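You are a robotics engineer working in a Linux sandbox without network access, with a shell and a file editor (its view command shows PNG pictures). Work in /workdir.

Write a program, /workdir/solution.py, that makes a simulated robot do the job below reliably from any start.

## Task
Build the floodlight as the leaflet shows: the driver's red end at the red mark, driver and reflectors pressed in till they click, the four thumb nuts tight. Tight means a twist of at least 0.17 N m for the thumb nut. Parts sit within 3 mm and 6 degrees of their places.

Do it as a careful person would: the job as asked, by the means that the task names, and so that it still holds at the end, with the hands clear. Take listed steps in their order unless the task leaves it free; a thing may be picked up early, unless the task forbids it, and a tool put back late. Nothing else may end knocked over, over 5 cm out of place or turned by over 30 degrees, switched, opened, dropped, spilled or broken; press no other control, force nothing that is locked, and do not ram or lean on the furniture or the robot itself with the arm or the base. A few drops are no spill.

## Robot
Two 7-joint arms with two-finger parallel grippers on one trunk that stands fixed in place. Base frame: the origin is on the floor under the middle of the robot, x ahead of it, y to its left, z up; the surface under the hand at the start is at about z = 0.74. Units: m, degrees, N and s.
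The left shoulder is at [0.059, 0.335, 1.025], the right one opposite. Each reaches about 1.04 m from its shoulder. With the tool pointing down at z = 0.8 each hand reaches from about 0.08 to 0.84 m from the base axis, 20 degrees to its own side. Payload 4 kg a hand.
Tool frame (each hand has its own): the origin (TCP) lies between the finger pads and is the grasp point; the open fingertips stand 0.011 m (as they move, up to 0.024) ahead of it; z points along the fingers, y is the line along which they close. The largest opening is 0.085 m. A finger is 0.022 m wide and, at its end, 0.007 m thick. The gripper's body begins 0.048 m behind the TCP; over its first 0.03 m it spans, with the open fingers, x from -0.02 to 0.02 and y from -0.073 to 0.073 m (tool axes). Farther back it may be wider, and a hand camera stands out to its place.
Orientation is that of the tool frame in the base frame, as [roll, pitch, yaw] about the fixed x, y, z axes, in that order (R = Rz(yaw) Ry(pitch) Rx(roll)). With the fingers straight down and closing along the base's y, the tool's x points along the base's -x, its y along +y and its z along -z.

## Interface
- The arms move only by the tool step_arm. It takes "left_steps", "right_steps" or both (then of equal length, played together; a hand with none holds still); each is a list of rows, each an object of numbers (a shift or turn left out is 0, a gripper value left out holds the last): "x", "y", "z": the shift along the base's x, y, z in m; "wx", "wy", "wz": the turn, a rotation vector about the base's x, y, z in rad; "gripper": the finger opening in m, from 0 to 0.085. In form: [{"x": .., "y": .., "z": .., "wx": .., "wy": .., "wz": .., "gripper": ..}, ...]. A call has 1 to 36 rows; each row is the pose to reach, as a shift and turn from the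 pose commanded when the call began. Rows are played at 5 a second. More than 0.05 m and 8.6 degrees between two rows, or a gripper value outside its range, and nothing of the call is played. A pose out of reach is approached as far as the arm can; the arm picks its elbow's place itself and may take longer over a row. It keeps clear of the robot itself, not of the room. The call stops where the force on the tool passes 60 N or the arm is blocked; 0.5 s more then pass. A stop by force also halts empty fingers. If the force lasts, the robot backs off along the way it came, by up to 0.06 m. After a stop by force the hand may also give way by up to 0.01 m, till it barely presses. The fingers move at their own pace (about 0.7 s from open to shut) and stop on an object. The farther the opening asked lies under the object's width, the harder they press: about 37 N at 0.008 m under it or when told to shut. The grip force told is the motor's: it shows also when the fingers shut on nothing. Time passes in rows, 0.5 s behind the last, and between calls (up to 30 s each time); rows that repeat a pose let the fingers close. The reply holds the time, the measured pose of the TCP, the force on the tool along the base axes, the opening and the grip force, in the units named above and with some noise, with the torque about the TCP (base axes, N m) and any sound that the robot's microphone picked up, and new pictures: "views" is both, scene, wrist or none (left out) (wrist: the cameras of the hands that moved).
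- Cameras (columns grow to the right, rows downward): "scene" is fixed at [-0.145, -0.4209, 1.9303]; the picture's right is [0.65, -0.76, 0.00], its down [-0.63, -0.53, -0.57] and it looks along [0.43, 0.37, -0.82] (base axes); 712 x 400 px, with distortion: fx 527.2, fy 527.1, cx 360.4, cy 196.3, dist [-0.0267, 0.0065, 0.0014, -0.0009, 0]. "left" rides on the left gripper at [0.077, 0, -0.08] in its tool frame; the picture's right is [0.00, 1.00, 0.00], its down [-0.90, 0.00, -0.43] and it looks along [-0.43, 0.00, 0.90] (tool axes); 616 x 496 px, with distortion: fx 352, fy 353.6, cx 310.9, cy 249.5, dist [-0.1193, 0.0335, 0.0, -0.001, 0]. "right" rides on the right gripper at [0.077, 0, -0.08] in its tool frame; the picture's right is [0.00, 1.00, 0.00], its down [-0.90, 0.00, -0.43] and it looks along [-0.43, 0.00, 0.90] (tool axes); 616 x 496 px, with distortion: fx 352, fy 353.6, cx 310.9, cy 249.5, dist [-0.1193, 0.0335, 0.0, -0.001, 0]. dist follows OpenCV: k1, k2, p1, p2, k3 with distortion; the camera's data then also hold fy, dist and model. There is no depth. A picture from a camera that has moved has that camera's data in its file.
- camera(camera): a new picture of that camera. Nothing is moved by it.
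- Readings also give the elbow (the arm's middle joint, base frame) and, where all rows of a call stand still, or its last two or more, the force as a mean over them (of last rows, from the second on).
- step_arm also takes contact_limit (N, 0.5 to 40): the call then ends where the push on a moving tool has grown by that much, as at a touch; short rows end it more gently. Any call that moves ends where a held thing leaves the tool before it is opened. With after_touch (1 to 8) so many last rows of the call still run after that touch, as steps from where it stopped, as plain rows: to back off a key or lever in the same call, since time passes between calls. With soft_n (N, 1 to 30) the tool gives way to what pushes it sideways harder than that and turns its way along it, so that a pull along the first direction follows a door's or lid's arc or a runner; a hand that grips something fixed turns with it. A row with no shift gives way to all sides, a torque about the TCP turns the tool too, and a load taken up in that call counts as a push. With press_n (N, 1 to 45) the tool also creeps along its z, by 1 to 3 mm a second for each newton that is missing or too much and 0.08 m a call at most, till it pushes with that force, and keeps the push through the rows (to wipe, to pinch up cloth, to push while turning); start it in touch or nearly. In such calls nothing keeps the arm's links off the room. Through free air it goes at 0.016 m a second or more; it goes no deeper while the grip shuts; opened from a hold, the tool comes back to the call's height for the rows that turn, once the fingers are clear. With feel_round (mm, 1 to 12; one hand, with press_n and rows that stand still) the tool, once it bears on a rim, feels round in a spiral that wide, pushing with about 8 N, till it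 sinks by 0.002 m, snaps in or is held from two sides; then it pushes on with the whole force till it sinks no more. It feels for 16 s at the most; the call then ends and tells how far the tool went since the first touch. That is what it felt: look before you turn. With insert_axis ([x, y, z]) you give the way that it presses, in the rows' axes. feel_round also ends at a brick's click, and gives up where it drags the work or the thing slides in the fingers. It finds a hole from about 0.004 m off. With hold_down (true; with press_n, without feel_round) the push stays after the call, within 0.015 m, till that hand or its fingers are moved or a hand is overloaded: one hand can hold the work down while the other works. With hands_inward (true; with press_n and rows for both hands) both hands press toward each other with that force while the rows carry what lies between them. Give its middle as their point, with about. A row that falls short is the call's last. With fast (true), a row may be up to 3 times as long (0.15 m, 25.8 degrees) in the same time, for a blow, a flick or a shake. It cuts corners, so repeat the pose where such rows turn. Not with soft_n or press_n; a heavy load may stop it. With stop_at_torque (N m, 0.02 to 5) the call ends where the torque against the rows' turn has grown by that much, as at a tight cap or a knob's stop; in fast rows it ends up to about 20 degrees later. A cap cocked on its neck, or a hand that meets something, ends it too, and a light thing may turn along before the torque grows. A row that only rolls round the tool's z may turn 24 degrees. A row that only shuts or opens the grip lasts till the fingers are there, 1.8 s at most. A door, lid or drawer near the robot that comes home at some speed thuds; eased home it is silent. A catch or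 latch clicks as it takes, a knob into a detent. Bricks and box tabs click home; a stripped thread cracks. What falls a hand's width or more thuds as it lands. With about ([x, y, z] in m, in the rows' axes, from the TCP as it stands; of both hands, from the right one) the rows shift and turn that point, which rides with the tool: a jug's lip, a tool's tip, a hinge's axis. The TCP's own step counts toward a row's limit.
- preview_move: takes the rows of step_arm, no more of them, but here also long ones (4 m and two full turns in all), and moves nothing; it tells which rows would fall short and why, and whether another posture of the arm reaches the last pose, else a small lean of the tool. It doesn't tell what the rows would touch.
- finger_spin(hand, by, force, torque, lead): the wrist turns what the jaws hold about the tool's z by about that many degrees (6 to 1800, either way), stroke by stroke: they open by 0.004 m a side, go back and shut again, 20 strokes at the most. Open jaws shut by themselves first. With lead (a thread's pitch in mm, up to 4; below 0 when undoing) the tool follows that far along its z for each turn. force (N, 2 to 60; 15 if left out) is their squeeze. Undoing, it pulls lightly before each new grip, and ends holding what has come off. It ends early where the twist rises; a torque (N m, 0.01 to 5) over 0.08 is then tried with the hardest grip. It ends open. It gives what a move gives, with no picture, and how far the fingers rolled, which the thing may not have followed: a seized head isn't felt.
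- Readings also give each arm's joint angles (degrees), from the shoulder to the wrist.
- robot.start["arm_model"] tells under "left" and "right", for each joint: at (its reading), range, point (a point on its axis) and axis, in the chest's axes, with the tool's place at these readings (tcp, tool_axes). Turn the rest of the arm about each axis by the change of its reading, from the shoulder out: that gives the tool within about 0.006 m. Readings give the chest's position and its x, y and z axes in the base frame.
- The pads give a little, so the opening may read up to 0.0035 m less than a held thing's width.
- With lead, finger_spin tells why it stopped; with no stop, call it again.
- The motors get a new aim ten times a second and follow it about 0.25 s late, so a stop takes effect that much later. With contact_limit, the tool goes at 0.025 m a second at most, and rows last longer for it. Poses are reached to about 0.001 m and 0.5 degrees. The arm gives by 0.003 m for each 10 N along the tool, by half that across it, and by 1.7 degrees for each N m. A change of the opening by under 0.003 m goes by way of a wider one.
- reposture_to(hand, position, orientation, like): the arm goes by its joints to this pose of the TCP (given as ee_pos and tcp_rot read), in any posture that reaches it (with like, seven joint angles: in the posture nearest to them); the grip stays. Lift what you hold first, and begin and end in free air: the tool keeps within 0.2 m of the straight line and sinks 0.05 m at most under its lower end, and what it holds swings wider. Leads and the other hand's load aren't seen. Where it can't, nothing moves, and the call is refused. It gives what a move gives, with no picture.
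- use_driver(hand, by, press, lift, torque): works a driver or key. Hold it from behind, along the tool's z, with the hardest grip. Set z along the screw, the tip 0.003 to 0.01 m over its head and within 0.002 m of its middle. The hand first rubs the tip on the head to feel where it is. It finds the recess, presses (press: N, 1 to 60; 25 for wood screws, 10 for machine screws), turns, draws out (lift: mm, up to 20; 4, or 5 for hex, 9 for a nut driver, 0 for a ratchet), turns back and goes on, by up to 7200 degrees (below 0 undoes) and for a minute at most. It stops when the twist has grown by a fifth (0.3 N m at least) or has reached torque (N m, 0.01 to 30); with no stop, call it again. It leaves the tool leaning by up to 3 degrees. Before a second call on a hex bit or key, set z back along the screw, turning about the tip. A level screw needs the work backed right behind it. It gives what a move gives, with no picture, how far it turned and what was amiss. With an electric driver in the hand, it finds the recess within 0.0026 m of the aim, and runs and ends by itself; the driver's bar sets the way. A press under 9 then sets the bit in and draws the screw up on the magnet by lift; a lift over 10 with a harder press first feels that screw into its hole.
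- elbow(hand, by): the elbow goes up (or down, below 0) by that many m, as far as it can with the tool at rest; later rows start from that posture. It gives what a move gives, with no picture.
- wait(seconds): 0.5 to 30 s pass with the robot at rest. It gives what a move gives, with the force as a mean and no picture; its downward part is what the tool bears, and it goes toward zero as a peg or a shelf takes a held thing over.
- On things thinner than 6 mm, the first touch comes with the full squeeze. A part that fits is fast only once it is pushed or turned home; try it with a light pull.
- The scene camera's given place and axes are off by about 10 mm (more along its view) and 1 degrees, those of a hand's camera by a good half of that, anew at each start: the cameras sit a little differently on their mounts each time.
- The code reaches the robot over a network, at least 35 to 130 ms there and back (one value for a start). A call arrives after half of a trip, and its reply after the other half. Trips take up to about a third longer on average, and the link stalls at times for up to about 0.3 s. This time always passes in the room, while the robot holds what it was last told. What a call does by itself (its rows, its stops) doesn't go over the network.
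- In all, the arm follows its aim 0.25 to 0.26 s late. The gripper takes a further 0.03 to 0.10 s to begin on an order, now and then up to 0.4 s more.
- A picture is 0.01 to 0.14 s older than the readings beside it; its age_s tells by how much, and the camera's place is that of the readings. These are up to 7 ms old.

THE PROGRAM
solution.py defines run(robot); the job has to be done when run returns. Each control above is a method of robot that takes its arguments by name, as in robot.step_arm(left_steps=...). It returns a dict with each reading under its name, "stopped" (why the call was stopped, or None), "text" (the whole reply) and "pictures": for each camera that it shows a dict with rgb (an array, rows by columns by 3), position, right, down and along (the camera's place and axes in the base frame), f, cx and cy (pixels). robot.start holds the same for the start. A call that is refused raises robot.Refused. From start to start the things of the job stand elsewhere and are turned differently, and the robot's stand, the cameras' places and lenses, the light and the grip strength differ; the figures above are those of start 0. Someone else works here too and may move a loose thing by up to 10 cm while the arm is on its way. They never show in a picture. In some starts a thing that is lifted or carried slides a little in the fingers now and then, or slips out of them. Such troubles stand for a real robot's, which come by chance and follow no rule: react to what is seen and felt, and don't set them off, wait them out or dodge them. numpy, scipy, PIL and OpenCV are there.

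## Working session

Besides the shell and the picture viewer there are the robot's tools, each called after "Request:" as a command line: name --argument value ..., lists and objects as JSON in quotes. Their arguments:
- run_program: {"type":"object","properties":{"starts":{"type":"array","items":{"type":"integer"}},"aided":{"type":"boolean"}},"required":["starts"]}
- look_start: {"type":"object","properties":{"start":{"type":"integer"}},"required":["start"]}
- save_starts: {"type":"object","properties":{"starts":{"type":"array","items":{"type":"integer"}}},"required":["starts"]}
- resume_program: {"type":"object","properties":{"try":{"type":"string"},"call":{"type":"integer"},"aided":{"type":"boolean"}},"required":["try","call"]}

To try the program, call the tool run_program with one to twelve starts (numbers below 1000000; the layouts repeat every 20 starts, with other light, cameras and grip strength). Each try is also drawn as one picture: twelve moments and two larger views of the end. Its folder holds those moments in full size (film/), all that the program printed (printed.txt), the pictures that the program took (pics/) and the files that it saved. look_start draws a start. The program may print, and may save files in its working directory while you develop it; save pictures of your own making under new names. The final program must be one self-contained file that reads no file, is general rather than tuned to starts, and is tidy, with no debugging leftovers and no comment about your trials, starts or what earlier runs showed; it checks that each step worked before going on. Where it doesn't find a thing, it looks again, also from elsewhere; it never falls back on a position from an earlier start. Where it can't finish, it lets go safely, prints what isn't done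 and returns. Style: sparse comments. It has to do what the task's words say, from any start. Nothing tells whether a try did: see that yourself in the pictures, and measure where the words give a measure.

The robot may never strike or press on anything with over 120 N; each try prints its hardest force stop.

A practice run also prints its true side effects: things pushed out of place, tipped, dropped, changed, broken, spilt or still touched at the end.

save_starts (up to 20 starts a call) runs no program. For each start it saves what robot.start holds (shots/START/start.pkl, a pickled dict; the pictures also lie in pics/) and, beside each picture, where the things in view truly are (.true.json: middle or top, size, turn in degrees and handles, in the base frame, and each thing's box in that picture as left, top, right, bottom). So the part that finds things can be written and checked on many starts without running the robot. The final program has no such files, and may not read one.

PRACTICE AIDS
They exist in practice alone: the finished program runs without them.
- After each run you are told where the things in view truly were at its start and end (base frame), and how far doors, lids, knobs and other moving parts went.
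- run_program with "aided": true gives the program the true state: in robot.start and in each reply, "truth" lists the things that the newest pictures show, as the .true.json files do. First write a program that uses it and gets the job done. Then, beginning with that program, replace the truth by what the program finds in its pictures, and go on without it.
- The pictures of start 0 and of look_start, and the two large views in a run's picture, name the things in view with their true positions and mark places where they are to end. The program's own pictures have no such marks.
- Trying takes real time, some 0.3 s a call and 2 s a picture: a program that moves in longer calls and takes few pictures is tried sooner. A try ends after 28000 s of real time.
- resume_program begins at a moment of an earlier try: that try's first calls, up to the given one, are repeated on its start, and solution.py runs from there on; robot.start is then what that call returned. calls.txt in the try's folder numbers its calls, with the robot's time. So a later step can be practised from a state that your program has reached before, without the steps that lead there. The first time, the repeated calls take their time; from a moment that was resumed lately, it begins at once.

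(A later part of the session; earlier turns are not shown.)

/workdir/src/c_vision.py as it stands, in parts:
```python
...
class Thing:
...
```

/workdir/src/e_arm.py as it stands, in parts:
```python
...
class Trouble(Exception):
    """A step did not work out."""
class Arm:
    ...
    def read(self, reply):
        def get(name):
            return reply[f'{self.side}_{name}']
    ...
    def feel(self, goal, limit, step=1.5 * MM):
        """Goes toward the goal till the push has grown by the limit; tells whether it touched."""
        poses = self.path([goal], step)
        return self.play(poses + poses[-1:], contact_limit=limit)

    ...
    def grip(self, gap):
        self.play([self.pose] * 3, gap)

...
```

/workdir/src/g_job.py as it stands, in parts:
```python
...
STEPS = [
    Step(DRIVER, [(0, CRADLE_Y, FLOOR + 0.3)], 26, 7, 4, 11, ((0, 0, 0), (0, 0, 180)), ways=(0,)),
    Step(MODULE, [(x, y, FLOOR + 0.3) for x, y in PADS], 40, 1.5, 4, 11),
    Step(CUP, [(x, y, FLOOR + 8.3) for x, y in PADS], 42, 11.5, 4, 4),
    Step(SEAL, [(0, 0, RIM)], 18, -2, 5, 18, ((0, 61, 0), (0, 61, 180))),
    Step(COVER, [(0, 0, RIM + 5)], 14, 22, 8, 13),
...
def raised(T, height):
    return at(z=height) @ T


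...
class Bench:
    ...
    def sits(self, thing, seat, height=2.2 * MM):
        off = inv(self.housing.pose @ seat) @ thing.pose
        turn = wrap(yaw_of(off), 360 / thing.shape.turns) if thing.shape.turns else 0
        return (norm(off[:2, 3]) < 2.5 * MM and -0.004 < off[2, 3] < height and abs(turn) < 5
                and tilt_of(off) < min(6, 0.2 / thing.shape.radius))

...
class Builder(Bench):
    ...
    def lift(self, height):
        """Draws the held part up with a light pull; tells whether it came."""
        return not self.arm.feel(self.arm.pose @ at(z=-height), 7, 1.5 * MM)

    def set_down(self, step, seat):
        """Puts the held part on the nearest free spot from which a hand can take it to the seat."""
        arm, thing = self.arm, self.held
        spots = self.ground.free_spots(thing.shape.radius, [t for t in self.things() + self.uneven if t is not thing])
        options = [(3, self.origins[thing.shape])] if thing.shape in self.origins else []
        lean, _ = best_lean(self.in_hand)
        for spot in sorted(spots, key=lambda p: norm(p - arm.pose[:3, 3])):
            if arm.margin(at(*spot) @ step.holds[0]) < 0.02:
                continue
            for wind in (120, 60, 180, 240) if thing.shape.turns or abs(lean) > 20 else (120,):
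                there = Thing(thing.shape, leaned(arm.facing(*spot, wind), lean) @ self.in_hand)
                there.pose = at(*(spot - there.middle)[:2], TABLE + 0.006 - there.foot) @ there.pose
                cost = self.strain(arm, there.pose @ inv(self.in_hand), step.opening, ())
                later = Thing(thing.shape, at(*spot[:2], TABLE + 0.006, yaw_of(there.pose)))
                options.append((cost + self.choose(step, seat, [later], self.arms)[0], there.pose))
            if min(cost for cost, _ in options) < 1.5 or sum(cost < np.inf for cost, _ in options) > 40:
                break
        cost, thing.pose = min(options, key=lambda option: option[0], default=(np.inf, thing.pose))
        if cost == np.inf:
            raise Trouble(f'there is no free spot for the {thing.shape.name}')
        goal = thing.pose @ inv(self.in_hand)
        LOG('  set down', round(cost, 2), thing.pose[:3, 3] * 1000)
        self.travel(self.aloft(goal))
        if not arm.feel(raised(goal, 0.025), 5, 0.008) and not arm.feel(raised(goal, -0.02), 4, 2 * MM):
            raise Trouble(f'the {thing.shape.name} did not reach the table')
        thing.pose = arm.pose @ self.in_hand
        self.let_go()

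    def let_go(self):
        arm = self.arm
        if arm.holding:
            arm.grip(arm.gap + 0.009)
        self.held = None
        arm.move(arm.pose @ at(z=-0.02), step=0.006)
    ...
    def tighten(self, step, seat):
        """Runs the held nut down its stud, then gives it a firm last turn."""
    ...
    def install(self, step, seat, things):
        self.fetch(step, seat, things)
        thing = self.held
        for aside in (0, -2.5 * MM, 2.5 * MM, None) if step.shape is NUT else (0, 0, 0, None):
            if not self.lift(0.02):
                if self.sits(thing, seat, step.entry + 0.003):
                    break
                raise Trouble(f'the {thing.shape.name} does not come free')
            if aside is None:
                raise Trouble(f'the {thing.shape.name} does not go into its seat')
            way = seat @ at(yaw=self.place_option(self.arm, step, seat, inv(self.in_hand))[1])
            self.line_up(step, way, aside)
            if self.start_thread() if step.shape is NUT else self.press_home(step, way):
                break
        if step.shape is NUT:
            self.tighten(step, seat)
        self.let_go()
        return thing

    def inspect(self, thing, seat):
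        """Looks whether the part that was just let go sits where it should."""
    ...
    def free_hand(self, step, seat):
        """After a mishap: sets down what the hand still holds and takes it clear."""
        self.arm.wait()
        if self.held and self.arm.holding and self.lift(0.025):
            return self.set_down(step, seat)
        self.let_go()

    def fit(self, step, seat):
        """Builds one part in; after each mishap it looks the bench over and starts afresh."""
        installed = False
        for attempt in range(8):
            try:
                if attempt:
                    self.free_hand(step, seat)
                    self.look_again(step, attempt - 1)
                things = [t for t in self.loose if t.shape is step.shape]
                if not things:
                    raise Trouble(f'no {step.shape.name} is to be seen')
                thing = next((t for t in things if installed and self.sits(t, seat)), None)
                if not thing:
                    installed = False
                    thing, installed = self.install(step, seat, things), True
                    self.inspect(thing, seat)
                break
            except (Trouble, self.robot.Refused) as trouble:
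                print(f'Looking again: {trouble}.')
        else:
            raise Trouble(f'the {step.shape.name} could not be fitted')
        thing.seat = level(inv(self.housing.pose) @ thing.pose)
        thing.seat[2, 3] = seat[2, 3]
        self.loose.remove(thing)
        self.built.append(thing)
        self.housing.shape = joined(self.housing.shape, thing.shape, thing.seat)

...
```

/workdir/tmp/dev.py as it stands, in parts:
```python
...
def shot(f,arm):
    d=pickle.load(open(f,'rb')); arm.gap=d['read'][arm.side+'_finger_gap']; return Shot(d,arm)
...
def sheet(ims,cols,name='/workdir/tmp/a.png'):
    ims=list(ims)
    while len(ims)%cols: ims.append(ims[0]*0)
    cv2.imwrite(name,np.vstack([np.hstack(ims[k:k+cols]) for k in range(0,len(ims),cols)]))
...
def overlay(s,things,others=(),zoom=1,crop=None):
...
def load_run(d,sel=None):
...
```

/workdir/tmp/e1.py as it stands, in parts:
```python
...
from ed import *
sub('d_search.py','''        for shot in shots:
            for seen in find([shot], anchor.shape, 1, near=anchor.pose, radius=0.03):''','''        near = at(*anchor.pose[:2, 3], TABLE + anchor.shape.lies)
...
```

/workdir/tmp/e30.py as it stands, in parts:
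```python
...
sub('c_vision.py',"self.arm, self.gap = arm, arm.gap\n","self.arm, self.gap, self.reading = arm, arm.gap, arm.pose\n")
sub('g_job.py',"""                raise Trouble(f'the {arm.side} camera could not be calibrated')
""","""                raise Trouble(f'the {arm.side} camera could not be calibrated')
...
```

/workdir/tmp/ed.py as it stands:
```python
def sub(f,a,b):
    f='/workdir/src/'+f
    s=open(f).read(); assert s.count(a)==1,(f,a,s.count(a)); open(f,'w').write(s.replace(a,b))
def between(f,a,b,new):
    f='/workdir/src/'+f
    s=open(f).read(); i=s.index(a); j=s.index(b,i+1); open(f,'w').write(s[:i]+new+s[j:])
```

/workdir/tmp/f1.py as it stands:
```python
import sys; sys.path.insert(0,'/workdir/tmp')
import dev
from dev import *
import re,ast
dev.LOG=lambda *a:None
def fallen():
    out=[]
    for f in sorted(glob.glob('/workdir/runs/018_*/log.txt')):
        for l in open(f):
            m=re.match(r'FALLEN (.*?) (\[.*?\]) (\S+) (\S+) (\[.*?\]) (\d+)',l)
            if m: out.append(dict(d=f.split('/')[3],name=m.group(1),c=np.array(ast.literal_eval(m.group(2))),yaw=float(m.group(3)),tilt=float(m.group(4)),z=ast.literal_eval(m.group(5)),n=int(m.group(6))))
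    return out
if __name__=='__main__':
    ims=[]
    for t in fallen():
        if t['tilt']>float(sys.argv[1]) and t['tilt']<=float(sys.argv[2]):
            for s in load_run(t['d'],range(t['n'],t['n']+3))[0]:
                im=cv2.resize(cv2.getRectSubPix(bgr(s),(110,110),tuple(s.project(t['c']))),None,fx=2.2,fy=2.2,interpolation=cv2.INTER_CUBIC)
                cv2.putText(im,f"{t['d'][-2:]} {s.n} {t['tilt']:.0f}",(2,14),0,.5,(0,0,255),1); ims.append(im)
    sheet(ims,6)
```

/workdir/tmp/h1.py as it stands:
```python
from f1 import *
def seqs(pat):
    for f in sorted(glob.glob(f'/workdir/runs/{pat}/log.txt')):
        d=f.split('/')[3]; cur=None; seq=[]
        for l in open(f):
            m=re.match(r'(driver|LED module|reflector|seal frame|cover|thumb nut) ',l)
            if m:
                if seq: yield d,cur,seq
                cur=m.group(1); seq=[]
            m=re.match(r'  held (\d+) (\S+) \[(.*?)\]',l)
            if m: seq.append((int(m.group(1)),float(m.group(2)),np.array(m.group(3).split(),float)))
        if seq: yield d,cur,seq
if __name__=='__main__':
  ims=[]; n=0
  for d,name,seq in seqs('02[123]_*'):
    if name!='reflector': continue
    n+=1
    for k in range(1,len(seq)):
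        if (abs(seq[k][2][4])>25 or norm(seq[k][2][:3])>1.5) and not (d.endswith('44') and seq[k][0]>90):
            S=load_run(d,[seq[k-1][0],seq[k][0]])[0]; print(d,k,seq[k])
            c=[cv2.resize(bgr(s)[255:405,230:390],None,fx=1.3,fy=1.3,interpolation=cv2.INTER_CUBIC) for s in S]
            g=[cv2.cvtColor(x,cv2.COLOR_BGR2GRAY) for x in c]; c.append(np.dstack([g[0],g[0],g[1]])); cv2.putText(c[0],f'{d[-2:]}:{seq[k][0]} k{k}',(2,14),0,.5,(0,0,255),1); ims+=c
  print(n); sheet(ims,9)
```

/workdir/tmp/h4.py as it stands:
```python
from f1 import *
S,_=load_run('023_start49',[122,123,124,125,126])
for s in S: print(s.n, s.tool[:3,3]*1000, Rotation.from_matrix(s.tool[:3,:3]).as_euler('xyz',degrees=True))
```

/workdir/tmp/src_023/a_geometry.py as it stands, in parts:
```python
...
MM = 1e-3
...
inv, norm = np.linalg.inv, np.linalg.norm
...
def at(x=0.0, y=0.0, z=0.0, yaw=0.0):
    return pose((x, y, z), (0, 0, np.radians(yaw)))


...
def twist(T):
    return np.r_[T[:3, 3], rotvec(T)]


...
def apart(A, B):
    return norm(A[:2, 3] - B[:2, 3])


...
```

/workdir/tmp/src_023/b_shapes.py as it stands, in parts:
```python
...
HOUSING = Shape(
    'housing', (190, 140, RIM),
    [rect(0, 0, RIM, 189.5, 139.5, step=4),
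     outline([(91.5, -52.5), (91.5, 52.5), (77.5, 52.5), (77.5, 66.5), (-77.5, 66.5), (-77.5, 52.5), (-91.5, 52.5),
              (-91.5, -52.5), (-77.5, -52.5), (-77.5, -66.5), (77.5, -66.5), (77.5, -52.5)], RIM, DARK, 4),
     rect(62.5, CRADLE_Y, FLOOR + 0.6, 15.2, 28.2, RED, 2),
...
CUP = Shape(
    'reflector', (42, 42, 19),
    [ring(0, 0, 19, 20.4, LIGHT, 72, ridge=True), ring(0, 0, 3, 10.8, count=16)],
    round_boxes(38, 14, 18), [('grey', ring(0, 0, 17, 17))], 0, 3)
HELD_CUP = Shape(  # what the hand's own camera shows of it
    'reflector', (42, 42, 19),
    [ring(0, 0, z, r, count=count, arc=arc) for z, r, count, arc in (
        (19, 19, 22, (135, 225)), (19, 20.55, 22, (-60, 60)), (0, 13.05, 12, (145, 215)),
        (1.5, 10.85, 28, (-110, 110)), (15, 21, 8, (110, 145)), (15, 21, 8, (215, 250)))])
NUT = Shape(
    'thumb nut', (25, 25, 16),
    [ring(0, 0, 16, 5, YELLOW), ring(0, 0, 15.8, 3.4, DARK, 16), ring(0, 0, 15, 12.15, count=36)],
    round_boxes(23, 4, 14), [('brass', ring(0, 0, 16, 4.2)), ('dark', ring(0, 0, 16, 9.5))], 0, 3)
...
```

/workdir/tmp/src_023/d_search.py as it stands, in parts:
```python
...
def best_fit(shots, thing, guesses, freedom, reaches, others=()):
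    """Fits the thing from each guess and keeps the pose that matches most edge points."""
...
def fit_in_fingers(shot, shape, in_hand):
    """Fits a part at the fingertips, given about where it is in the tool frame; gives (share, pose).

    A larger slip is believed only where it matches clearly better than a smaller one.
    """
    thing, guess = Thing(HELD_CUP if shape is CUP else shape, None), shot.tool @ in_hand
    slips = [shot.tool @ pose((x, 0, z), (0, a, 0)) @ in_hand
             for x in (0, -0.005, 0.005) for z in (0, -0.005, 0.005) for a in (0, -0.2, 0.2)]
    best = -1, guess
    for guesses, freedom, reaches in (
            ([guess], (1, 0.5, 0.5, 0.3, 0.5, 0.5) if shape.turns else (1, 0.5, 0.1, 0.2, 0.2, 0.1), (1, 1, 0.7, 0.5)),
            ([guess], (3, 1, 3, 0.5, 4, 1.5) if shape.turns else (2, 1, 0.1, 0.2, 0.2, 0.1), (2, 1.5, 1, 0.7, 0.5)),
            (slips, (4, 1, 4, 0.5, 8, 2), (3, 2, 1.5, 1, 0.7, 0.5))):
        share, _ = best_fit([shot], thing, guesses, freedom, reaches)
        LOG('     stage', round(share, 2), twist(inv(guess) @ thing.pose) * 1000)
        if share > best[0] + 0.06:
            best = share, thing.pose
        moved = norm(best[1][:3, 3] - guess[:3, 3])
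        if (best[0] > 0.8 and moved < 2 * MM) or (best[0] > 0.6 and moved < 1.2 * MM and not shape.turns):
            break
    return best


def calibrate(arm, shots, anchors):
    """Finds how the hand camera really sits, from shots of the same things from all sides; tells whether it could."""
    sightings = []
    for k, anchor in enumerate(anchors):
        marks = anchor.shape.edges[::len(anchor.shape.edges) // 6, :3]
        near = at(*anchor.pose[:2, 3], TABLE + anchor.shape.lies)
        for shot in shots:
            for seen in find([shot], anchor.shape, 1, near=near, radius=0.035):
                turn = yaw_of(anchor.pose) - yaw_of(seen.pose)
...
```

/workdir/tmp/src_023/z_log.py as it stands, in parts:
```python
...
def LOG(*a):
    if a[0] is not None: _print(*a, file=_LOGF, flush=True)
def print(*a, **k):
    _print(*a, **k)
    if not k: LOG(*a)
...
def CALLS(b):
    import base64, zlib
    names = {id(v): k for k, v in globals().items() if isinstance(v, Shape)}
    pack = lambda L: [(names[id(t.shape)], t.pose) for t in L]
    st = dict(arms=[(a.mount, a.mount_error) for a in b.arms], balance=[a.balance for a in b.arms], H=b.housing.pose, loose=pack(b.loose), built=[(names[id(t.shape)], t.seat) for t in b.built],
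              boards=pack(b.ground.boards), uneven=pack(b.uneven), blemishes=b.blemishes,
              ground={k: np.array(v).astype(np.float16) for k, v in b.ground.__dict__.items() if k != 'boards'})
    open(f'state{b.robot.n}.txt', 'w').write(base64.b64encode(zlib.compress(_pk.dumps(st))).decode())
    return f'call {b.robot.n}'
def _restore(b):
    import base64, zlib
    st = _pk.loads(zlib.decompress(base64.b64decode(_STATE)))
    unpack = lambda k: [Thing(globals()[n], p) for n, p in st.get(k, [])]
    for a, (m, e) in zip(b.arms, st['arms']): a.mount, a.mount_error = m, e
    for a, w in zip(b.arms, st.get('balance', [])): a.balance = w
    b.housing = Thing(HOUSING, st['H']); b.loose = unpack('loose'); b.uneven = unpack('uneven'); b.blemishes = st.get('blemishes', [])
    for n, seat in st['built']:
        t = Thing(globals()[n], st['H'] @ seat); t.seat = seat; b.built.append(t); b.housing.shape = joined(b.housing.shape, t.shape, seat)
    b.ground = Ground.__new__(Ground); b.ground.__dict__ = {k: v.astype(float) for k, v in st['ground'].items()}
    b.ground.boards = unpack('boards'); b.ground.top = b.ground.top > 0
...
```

```bash
cd /workdir/tmp; cat > e31.py <<'E'
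from ed import *
sub('g_job.py',"""        if not arm.feel(raised(goal, 0.025), 5, 0.008) and not arm.feel(raised(goal, -0.02), 4, 2 * MM):
            raise Trouble(f'the {thing.shape.name} did not reach the table')
        thing.pose = arm.pose @ self.in_hand
        self.let_go()

    def let_go(self):
        arm = self.arm
        if arm.holding:
            arm.grip(arm.gap + 0.009)
""","""        if not arm.feel(raised(goal, 0.025), 5, 0.008):
            arm.feel(raised(goal, -0.04), 4, 2 * MM)
        thing.pose = arm.pose @ self.in_hand
        self.let_go(0.016)

    def let_go(self, wider=0.009):
        arm = self.arm
        if arm.holding:
            arm.grip(arm.gap + wider)
""")
sub('g_job.py',"""            self.tighten(step, seat)
        self.let_go()
        return thing
""","""            self.tighten(step, seat)
        return thing
""")
sub('g_job.py',"if self.held and self.arm.holding and self.lift(0.025):","if self.held and self.arm.holding and not self.arm.clicked and self.lift(0.025):")
sub('g_job.py',"""                thing = next((t for t in things if installed and self.sits(t, seat)), None)
                if not thing:
                    installed = False
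                    thing, installed = self.install(step, seat, things), True
                    self.inspect(thing, seat)
                break
            except (Trouble, self.robot.Refused) as trouble:
                print(f'Looking again: {trouble}.')
""","""                thing = min(things, key=lambda t: apart(t.pose, self.housing.pose @ seat))
                latched = step.clicks and apart(thing.pose, self.housing.pose @ seat) < 0.005
                if not (installed and (latched or self.sits(thing, seat))):
                    installed = False
                    thing, installed = self.install(step, seat, things), True
                    self.let_go()
                    self.inspect(thing, seat)
                break
            except (Trouble, self.robot.Refused) as trouble:
                print(f'Looking again: {trouble}.')
                installed = installed or bool(self.held and self.arm.clicked)
""")
between('d_search.py',"    best = -1, guess\n","def calibrate",'''    fine, wide = (1, 1, 0.7, 0.5), (2, 1.5, 1, 0.7, 0.5)
    if shape.turns:
        stages = [([guess], (1, 0.5, 0.5, 0.3, 0.5, 0.5), fine, 0.8), ([guess], (3, 1, 3, 0.5, 4, 1.5), wide, 0.8)]
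    else:  # a round part rolls between the fingers, and one shot tells its distance poorly
        rolled = [shot.tool @ at(x * MM) @ in_hand for x in (0, -2, 2)]
        stages = [([guess], (1, 0.5, 0.1, 0.2, 0.2, 0.1), fine, 0.6),
                  (rolled, (2, 1, 0.1, 0.2, 0.2, 0.1), wide, 0.48 if shape is CUP else 0.72)]
    best = -1, guess
    for guesses, freedom, reaches, enough in stages + [(slips, (4, 1, 4, 0.5, 8, 2), (3, *wide), 0)]:
        share, _ = best_fit([shot], thing, guesses, freedom, reaches)
        LOG('     stage', round(share, 2), twist(inv(guess) @ thing.pose) * 1000)
        if share > best[0] + 0.06:
            best = share, thing.pose
        if best[0] > enough and norm(best[1][:3, 3] - guess[:3, 3]) < 2.3 * MM:
            break
    return best


''')
sub('z_log.py',"balance=[a.balance for a in b.arms],","balance=[a.balance for a in b.arms], bias=[a.bias for a in b.arms],")
sub('z_log.py',"    b.housing = Thing(HOUSING","    for a, w in zip(b.arms, st.get('bias', [])): a.bias = w; a.read(b.robot.start)\n    b.housing = Thing(HOUSING")
E
python3 e31.py; cd ..; grep -c "not seen in its seat" runs/02[123]_*/log.txt | grep -v ":0"; grep -h "Looking again" runs/02[123]_*/log.txt | sort | uniq -c | sort -rn; python3 tmp/calls.py 023_start51 580 590; grep -v -E "cand|stage" runs/023_start51/log.txt | grep -A14 "call 579" | cut -c1-150
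```

```text
     12 Looking again: the left hand lost its part.
      8 Looking again: the reflector has turned in the fingers.
      6 Looking again: the right hand lost its part.
      6 Looking again: the reflector did not reach the table.
      5 Looking again: the reflector is no longer between the fingers.
      4 Looking again: the fingers met something beside the reflector.
      4 Looking again: no reflector is to be seen.
      3 Looking again: the fingers did not close on the seal frame.
      2 Looking again: the fingers met something beside the LED module.
      2 Looking again: the fingers did not close on the LED module.
      1 Looking again: the thumb nut is no longer between the fingers.
      1 Looking again: the seal frame has turned in the fingers.
      1 Looking again: the reflector is not seen in the fingers.
      1 Looking again: the reflector is no longer where it was.
      1 Looking again: the hand met something over the thumb nut.
      1 Looking again: the fingers met something beside the thumb nut.
      1 Looking again: the fingers did not close on the thumb nut.
      1 Looking again: the driver is no longer between the fingers.
580 1564.5 step_a l {'steps': 21} [ 320.3  595.2 1060.4] [179.7   0.2 -75. ] [0.9 0.8 0.3] 0.02 33.2 0.0 
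581 1569.3 step_a r {'steps': 19} [ 462.3 -326.2  874.3] [-180.     0.3   22.7] [-0.4  0.  -0.3] -0.02 37.2 0.2 
583 1571.5 step_a r {'steps': 7} [ 406.1 -344.7  892.5] [179.8  -0.3  22.2] [-0.2  0.6  0.6] -0.03 37.2 0.0 
585 1574.5 step_a r {'steps': 7} [ 462.4 -325.9  869.8] [-179.8    0.1   22.7] [ 0.1 -0.7 -0.4] -0.03 33.0 0.1 
586 1579.0 step_a r {'steps': 19, 'limit': 7} [ 461.5 -325.8  793.1] [179.7  -0.2  22.6] [-0.7 -0.3  0. ] 0.04 33.0 0.0 stopped in row 19 (right hand): the force on the t
587 1580.7 wait r {'conds': 1} [ 461.6 -325.7  793.2] [179.8  -0.2  22.6] [-0.1  0.7 -0.2] -0.01 33.0 0.0 
588 1582.9 step_a r {'steps': 8} [ 460.9 -324.8  813.8] [179.9  -0.2  22.7] [ 0.  -0.1  0.5] 0.04 33.0 0.0 
589 1585.3 step_a r {'steps': 9} [ 460.7 -325.6  869.9] [179.9  -0.2  22.6] [0.8 0.2 0.5] -0.03 33.0 0.1 
590 1588.0 step_a r {'steps': 10} [ 460.9 -325.7 1038.2] [179.9   0.   22.1] [-0.1 -0.9 -1. ] -0.02 85.5 0.1 
thumb nut right 0.11 call 579
  grasp cost 0.11 wind 158 room 0.012
  seen 0.92 140 [ 462.  -324.8  741.4] -157.5 tilt 0.9 
  grasp cost 0.11 wind 158 room 0.012
Looking again: the hand met something over the thumb nut.
  housing 0.78 3460 [ 0.5  0.3 -0.1 -0.2 -0.2  2.3]
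stock [('hou', 392, 124, 741), ('thu', 462, -325, 741)] 2
  doubtful [] oddments [[0.2, 0.27], [0.2, 0.43], [0.2, 0.51], [0.24, 0.42], [0.54, -0.5], [0.56, -0.82], [0.6, -0.82], [0.74, -0.73], [0.76, -0.61], 
thumb nut right 0.13 call 616
  grasp cost 0.13 wind 75 room 0.016
  seen 0.94 143 [ 461.7 -324.6  741.1] -0.0 tilt 0.2 
  grasp cost 0.13 wind 75 room 0.016
  before 0.84 [-0.  -0.3 -0.  -3.5  1.   0. ]
  gap 0.0252 43.4 [0.2 1.2 0.2]
  held 156 0.83 [-1.3 -0.5 -0.   0.5  0.  -0. ] 
```

```bash
cd /workdir/tmp; cat > h8.py <<'E'
from h1 import *
name=sys.argv[1]; step=next(s for s in STEPS if s.shape.name==name); n=0; sh=[]
for d,nm,seq in seqs('02[123]_*'):
    if nm!=name or (d.endswith('44') and seq[0][0]>90): continue
    S=load_run(d,[q[0] for q in seq])[0]; ih=inv(step.holds[0]); o=[]; n+=1
    for s in S:
        share,P=fit_in_fingers(s,step.shape,ih); ih=inv(s.tool)@P; t=twist(step.holds[0]@ih)*1000; o.append((share,t[0],t[2],t[4]/17.45))
    o=np.array(o); sh+=list(o[:,0])
    if (abs(o[:,1:])>(2.2,1,1.5)).any() or np.ptp(o[:4,1])>1.2: print(d[1:3],d[-2:],seq[0][0],' | '.join('%.2f %4.1f %4.1f %4.1f'%tuple(r) for r in o))
print(n,np.percentile(sh,[0,1,5,25,50]))
E
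(python3 h8.py reflector > h8a.txt &  python3 h8.py "thumb nut" > h8b.txt; wait); cat h8a.txt h8b.txt
```

```text
21 22 62 0.89  0.2  0.0 -0.1 | 0.59  2.1  0.0 -0.3 | 0.70  2.1  0.1 -0.5 | 0.74  2.4  0.2 -0.7 | 0.66  2.5  0.2 -0.8
21 39 80 0.62 -0.1  0.0 -0.0 | 0.55 -0.1 -0.0  0.1 | 0.54  1.6 -0.0  0.0 | 0.50  1.4 -0.0 -0.1 | 0.55  1.3  0.0 -0.1
22 47 71 0.78 -1.3 -0.0  0.0 | 0.74 -1.3 -0.0  0.0 | 0.76 -1.2 -0.1  0.0 | 0.76 -1.2 -0.1  0.1 | 0.72 -6.3  4.6  9.6 | 0.57 -4.5  4.6  9.6
22 47 81 0.63  0.5 -0.0 -0.0 | 0.86 -1.4  0.0 -0.2 | 0.80 -1.4  0.0 -0.3 | 0.81 -1.4  0.0 -0.4 | 0.59 -1.6  0.0 -0.2
23 42 78 0.88 -1.7 -0.0 -0.1 | 0.37 14.2 -2.4 -14.1
23 49 87 0.71  6.4 -4.9 -5.1 | 0.63  6.7 -4.9 -5.1 | 0.64  6.5 -4.9 -5.1 | 0.59  6.5 -4.9 -5.1 | 0.62  6.3 -4.9 -5.1
92 [0.37 0.51 0.58 0.71 0.78]
21 26 118 0.86  2.4  0.0 -0.0 | 0.79  2.4  0.0 -0.1 | 0.78  2.4  0.0 -0.1 | 0.81  2.4  0.0 -0.1
21 31 134 0.90  0.1 -2.4 -0.5 | 0.89  0.0 -2.4 -0.5 | 0.90  0.0 -2.4 -0.5 | 0.89  0.0 -2.4 -0.5
22 38 118 0.88  2.3 -0.0  0.0 | 0.85  2.3 -0.0  0.0 | 0.81  2.4 -0.0  0.0 | 0.81  2.4 -0.0  0.0
22 48 158 0.84  3.4  2.5 -8.8 | 0.84  3.4  2.4 -8.8 | 0.86  3.4  2.4 -8.8 | 0.86  3.4  2.4 -8.8
23 36 176 0.84  0.8  0.0  0.0 | 0.87  0.6  3.1  0.4 | 0.76  0.7  3.1  0.4 | 0.80  0.7  3.1  0.4
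23 49 179 0.83  0.8  2.3 -10.5 | 0.72  0.8  2.3 -10.5 | 0.75  0.8  2.3 -10.5 | 0.75  0.8  2.3 -10.5
23 54 107 0.78  1.6 -3.5 -4.5 | 0.74  1.6 -3.5 -4.5 | 0.70  1.6 -3.5 -4.5 | 0.73  1.5 -3.5 -4.5
97 [0.7  0.72 0.74 0.78 0.81]
```

```bash
cd /workdir/tmp; cat > h9.py <<'E'
from h1 import *
ims=[]
for d,n,name in (('023_start49',87,'reflector'),('023_start49',89,'reflector'),('022_start47',81,'reflector'),('021_start22',63,'reflector'),('021_start39',82,'reflector'),('022_start48',158,'thumb nut'),('023_start49',179,'thumb nut'),('023_start54',107,'thumb nut')):
    step=next(s for s in STEPS if s.shape.name==name)
    s=load_run(d,[n])[0][0]
    t=Thing(HELD_CUP if name=='reflector' else NUT,s.tool@inv(step.holds[0]))
    im=overlay(s,[t],zoom=3,crop=(400,400)); cv2.putText(im,f'{d[-2:]}:{n}',(2,14),0,.5,(0,0,255),1); ims.append(im)
sheet(ims,4)
E
python3 h9.py; grep -v -E "cand" ../runs/023_start49/log.txt | grep -B8 -A24 "held 87" | cut -c1-120
```

```text
  grasp cost 0.2 wind 117 room 0.027
  seen 1.0 144 [ 648.1 -289.   746. ] -112.5 tilt 0.5 
  grasp cost 0.2 wind 117 room 0.027
  before 1.0 [ 0.9  0.  -0.5 -2.  -5.7 -0. ]
  gap 0.0419 32.4 [ 0.5 -0.2 -0.2]
     stage 0.51 [-0.1 -0.3  0.   0.1 -1.8  0. ]
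     stage 0.41 [ 0.3 -0.1 -0.  -1.4  0.6 -0. ]
     stage 0.67 [  6.   -0.4  -5.5  -2.  -84.2   0.1]
  held 87 0.67 [  6.   -0.4  -5.5  -2.  -84.2   0.1] 
     stage 0.58 [ 0.2 -0.3  0.   0.7  0.2  0. ]
     stage 0.61 [ 0.3 -0.4  0.   0.3  0.2  0. ]
     stage 0.69 [-1.  -0.5  2.2 -0.6 18.8  0. ]
  held 88 0.69 [-1.  -0.5  2.2 -0.6 18.8  0. ] 
  housing 0.78 521 [-0.1 -1.8 -0.9 -0.1 -0.1  0.2]
     stage 0.65 [ 0.   0.   0.  -0.6 -1.7  0. ]
  held 89 0.65 [ 0.   0.   0.  -0.6 -1.7  0. ] 
  housing 0.84 508 [-0.2 -0.  -0.2 -0.2  0.3 -0.9]
     stage 0.7 [ 0.1 -0.1  0.  -0.1  0.2  0. ]
  held 90 0.7 [ 0.1 -0.1  0.  -0.1  0.2  0. ] 
  housing 0.83 462 [-0.3  0.1  0.2 -0.3  0.4  0.2]
  !! 306 None ['heard: snap']
     stage 0.65 [-0.  -0.1  0.   0.2 -0.8  0. ]
  held 91 0.65 [-0.  -0.1  0.   0.2 -0.8  0. ] 
  housing 0.79 375 [ 0.1 -0.1 -0.  -0.2  0.2 -0.1]
  pressed 0 [  2.6  -0.2  -2.9  12.2 -10.   -4.5] [-1.9 -2.7 12.6] 1
  housing 0.9 640 [ 0.3  0.  -0.1 -0.  -0.1 -0.2]
  seated 1.0 72 [ 0.5  0.2  0.5  0.8 -5.3  0. ] 
reflector right 0.2 call 313
  grasp cost 0.2 wind 116 room 0.029
  seen 1.0 144 [ 368.4 -395.9  739.6] -127.5 tilt 0.3 
  grasp cost 0.2 wind 116 room 0.031
  before 1.0 [-0.1  0.1  0.5 -1.8  5.4  0. ]
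  gap 0.0415 32.7 [-1.6 -0.3  0.9]
```

View /workdir/tmp/a.png

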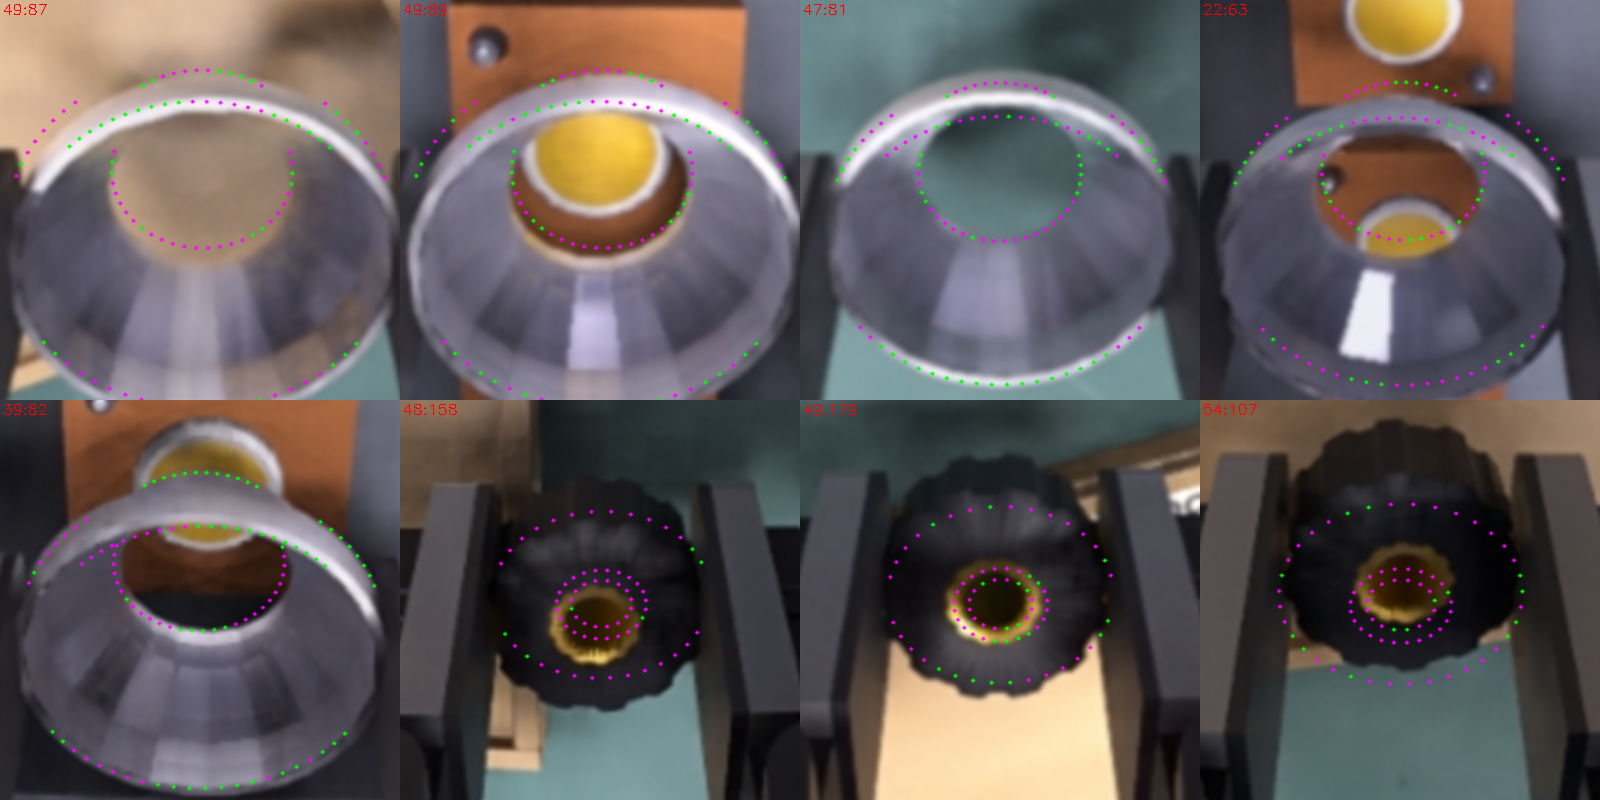

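```bash
cd /workdir/tmp; python3 - <<'E'
from ed import *
sub('g_job.py',"for aside in (0, -2.5 * MM, 2.5 * MM, None) if step.shape is NUT else (0, 0, 0, None):","for aside in (0, 0, 0, None) if step.shape.turns else (0, -2.5 * MM, 2.5 * MM, None):")
E
cd ..; grep -n "clicks" src/*.py; ./build.sh
```

```text
src/g_job.py:11:        self.shape, self.ways, self.clicks = shape, ways, shape in (DRIVER, CUP)
src/g_job.py:501:        arm, force = self.arm, 13 if step.clicks else 5
src/g_job.py:504:            shot, home = arm.shoot(), step.clicks and arm.clicked
src/g_job.py:510:            home = home or (not step.clicks and self.sits(self.held, seat, 0.003))
src/g_job.py:514:        return home or (step.clicks and arm.clicked)
src/g_job.py:598:                latched = step.clicks and apart(thing.pose, self.housing.pose @ seat) < 0.005
```

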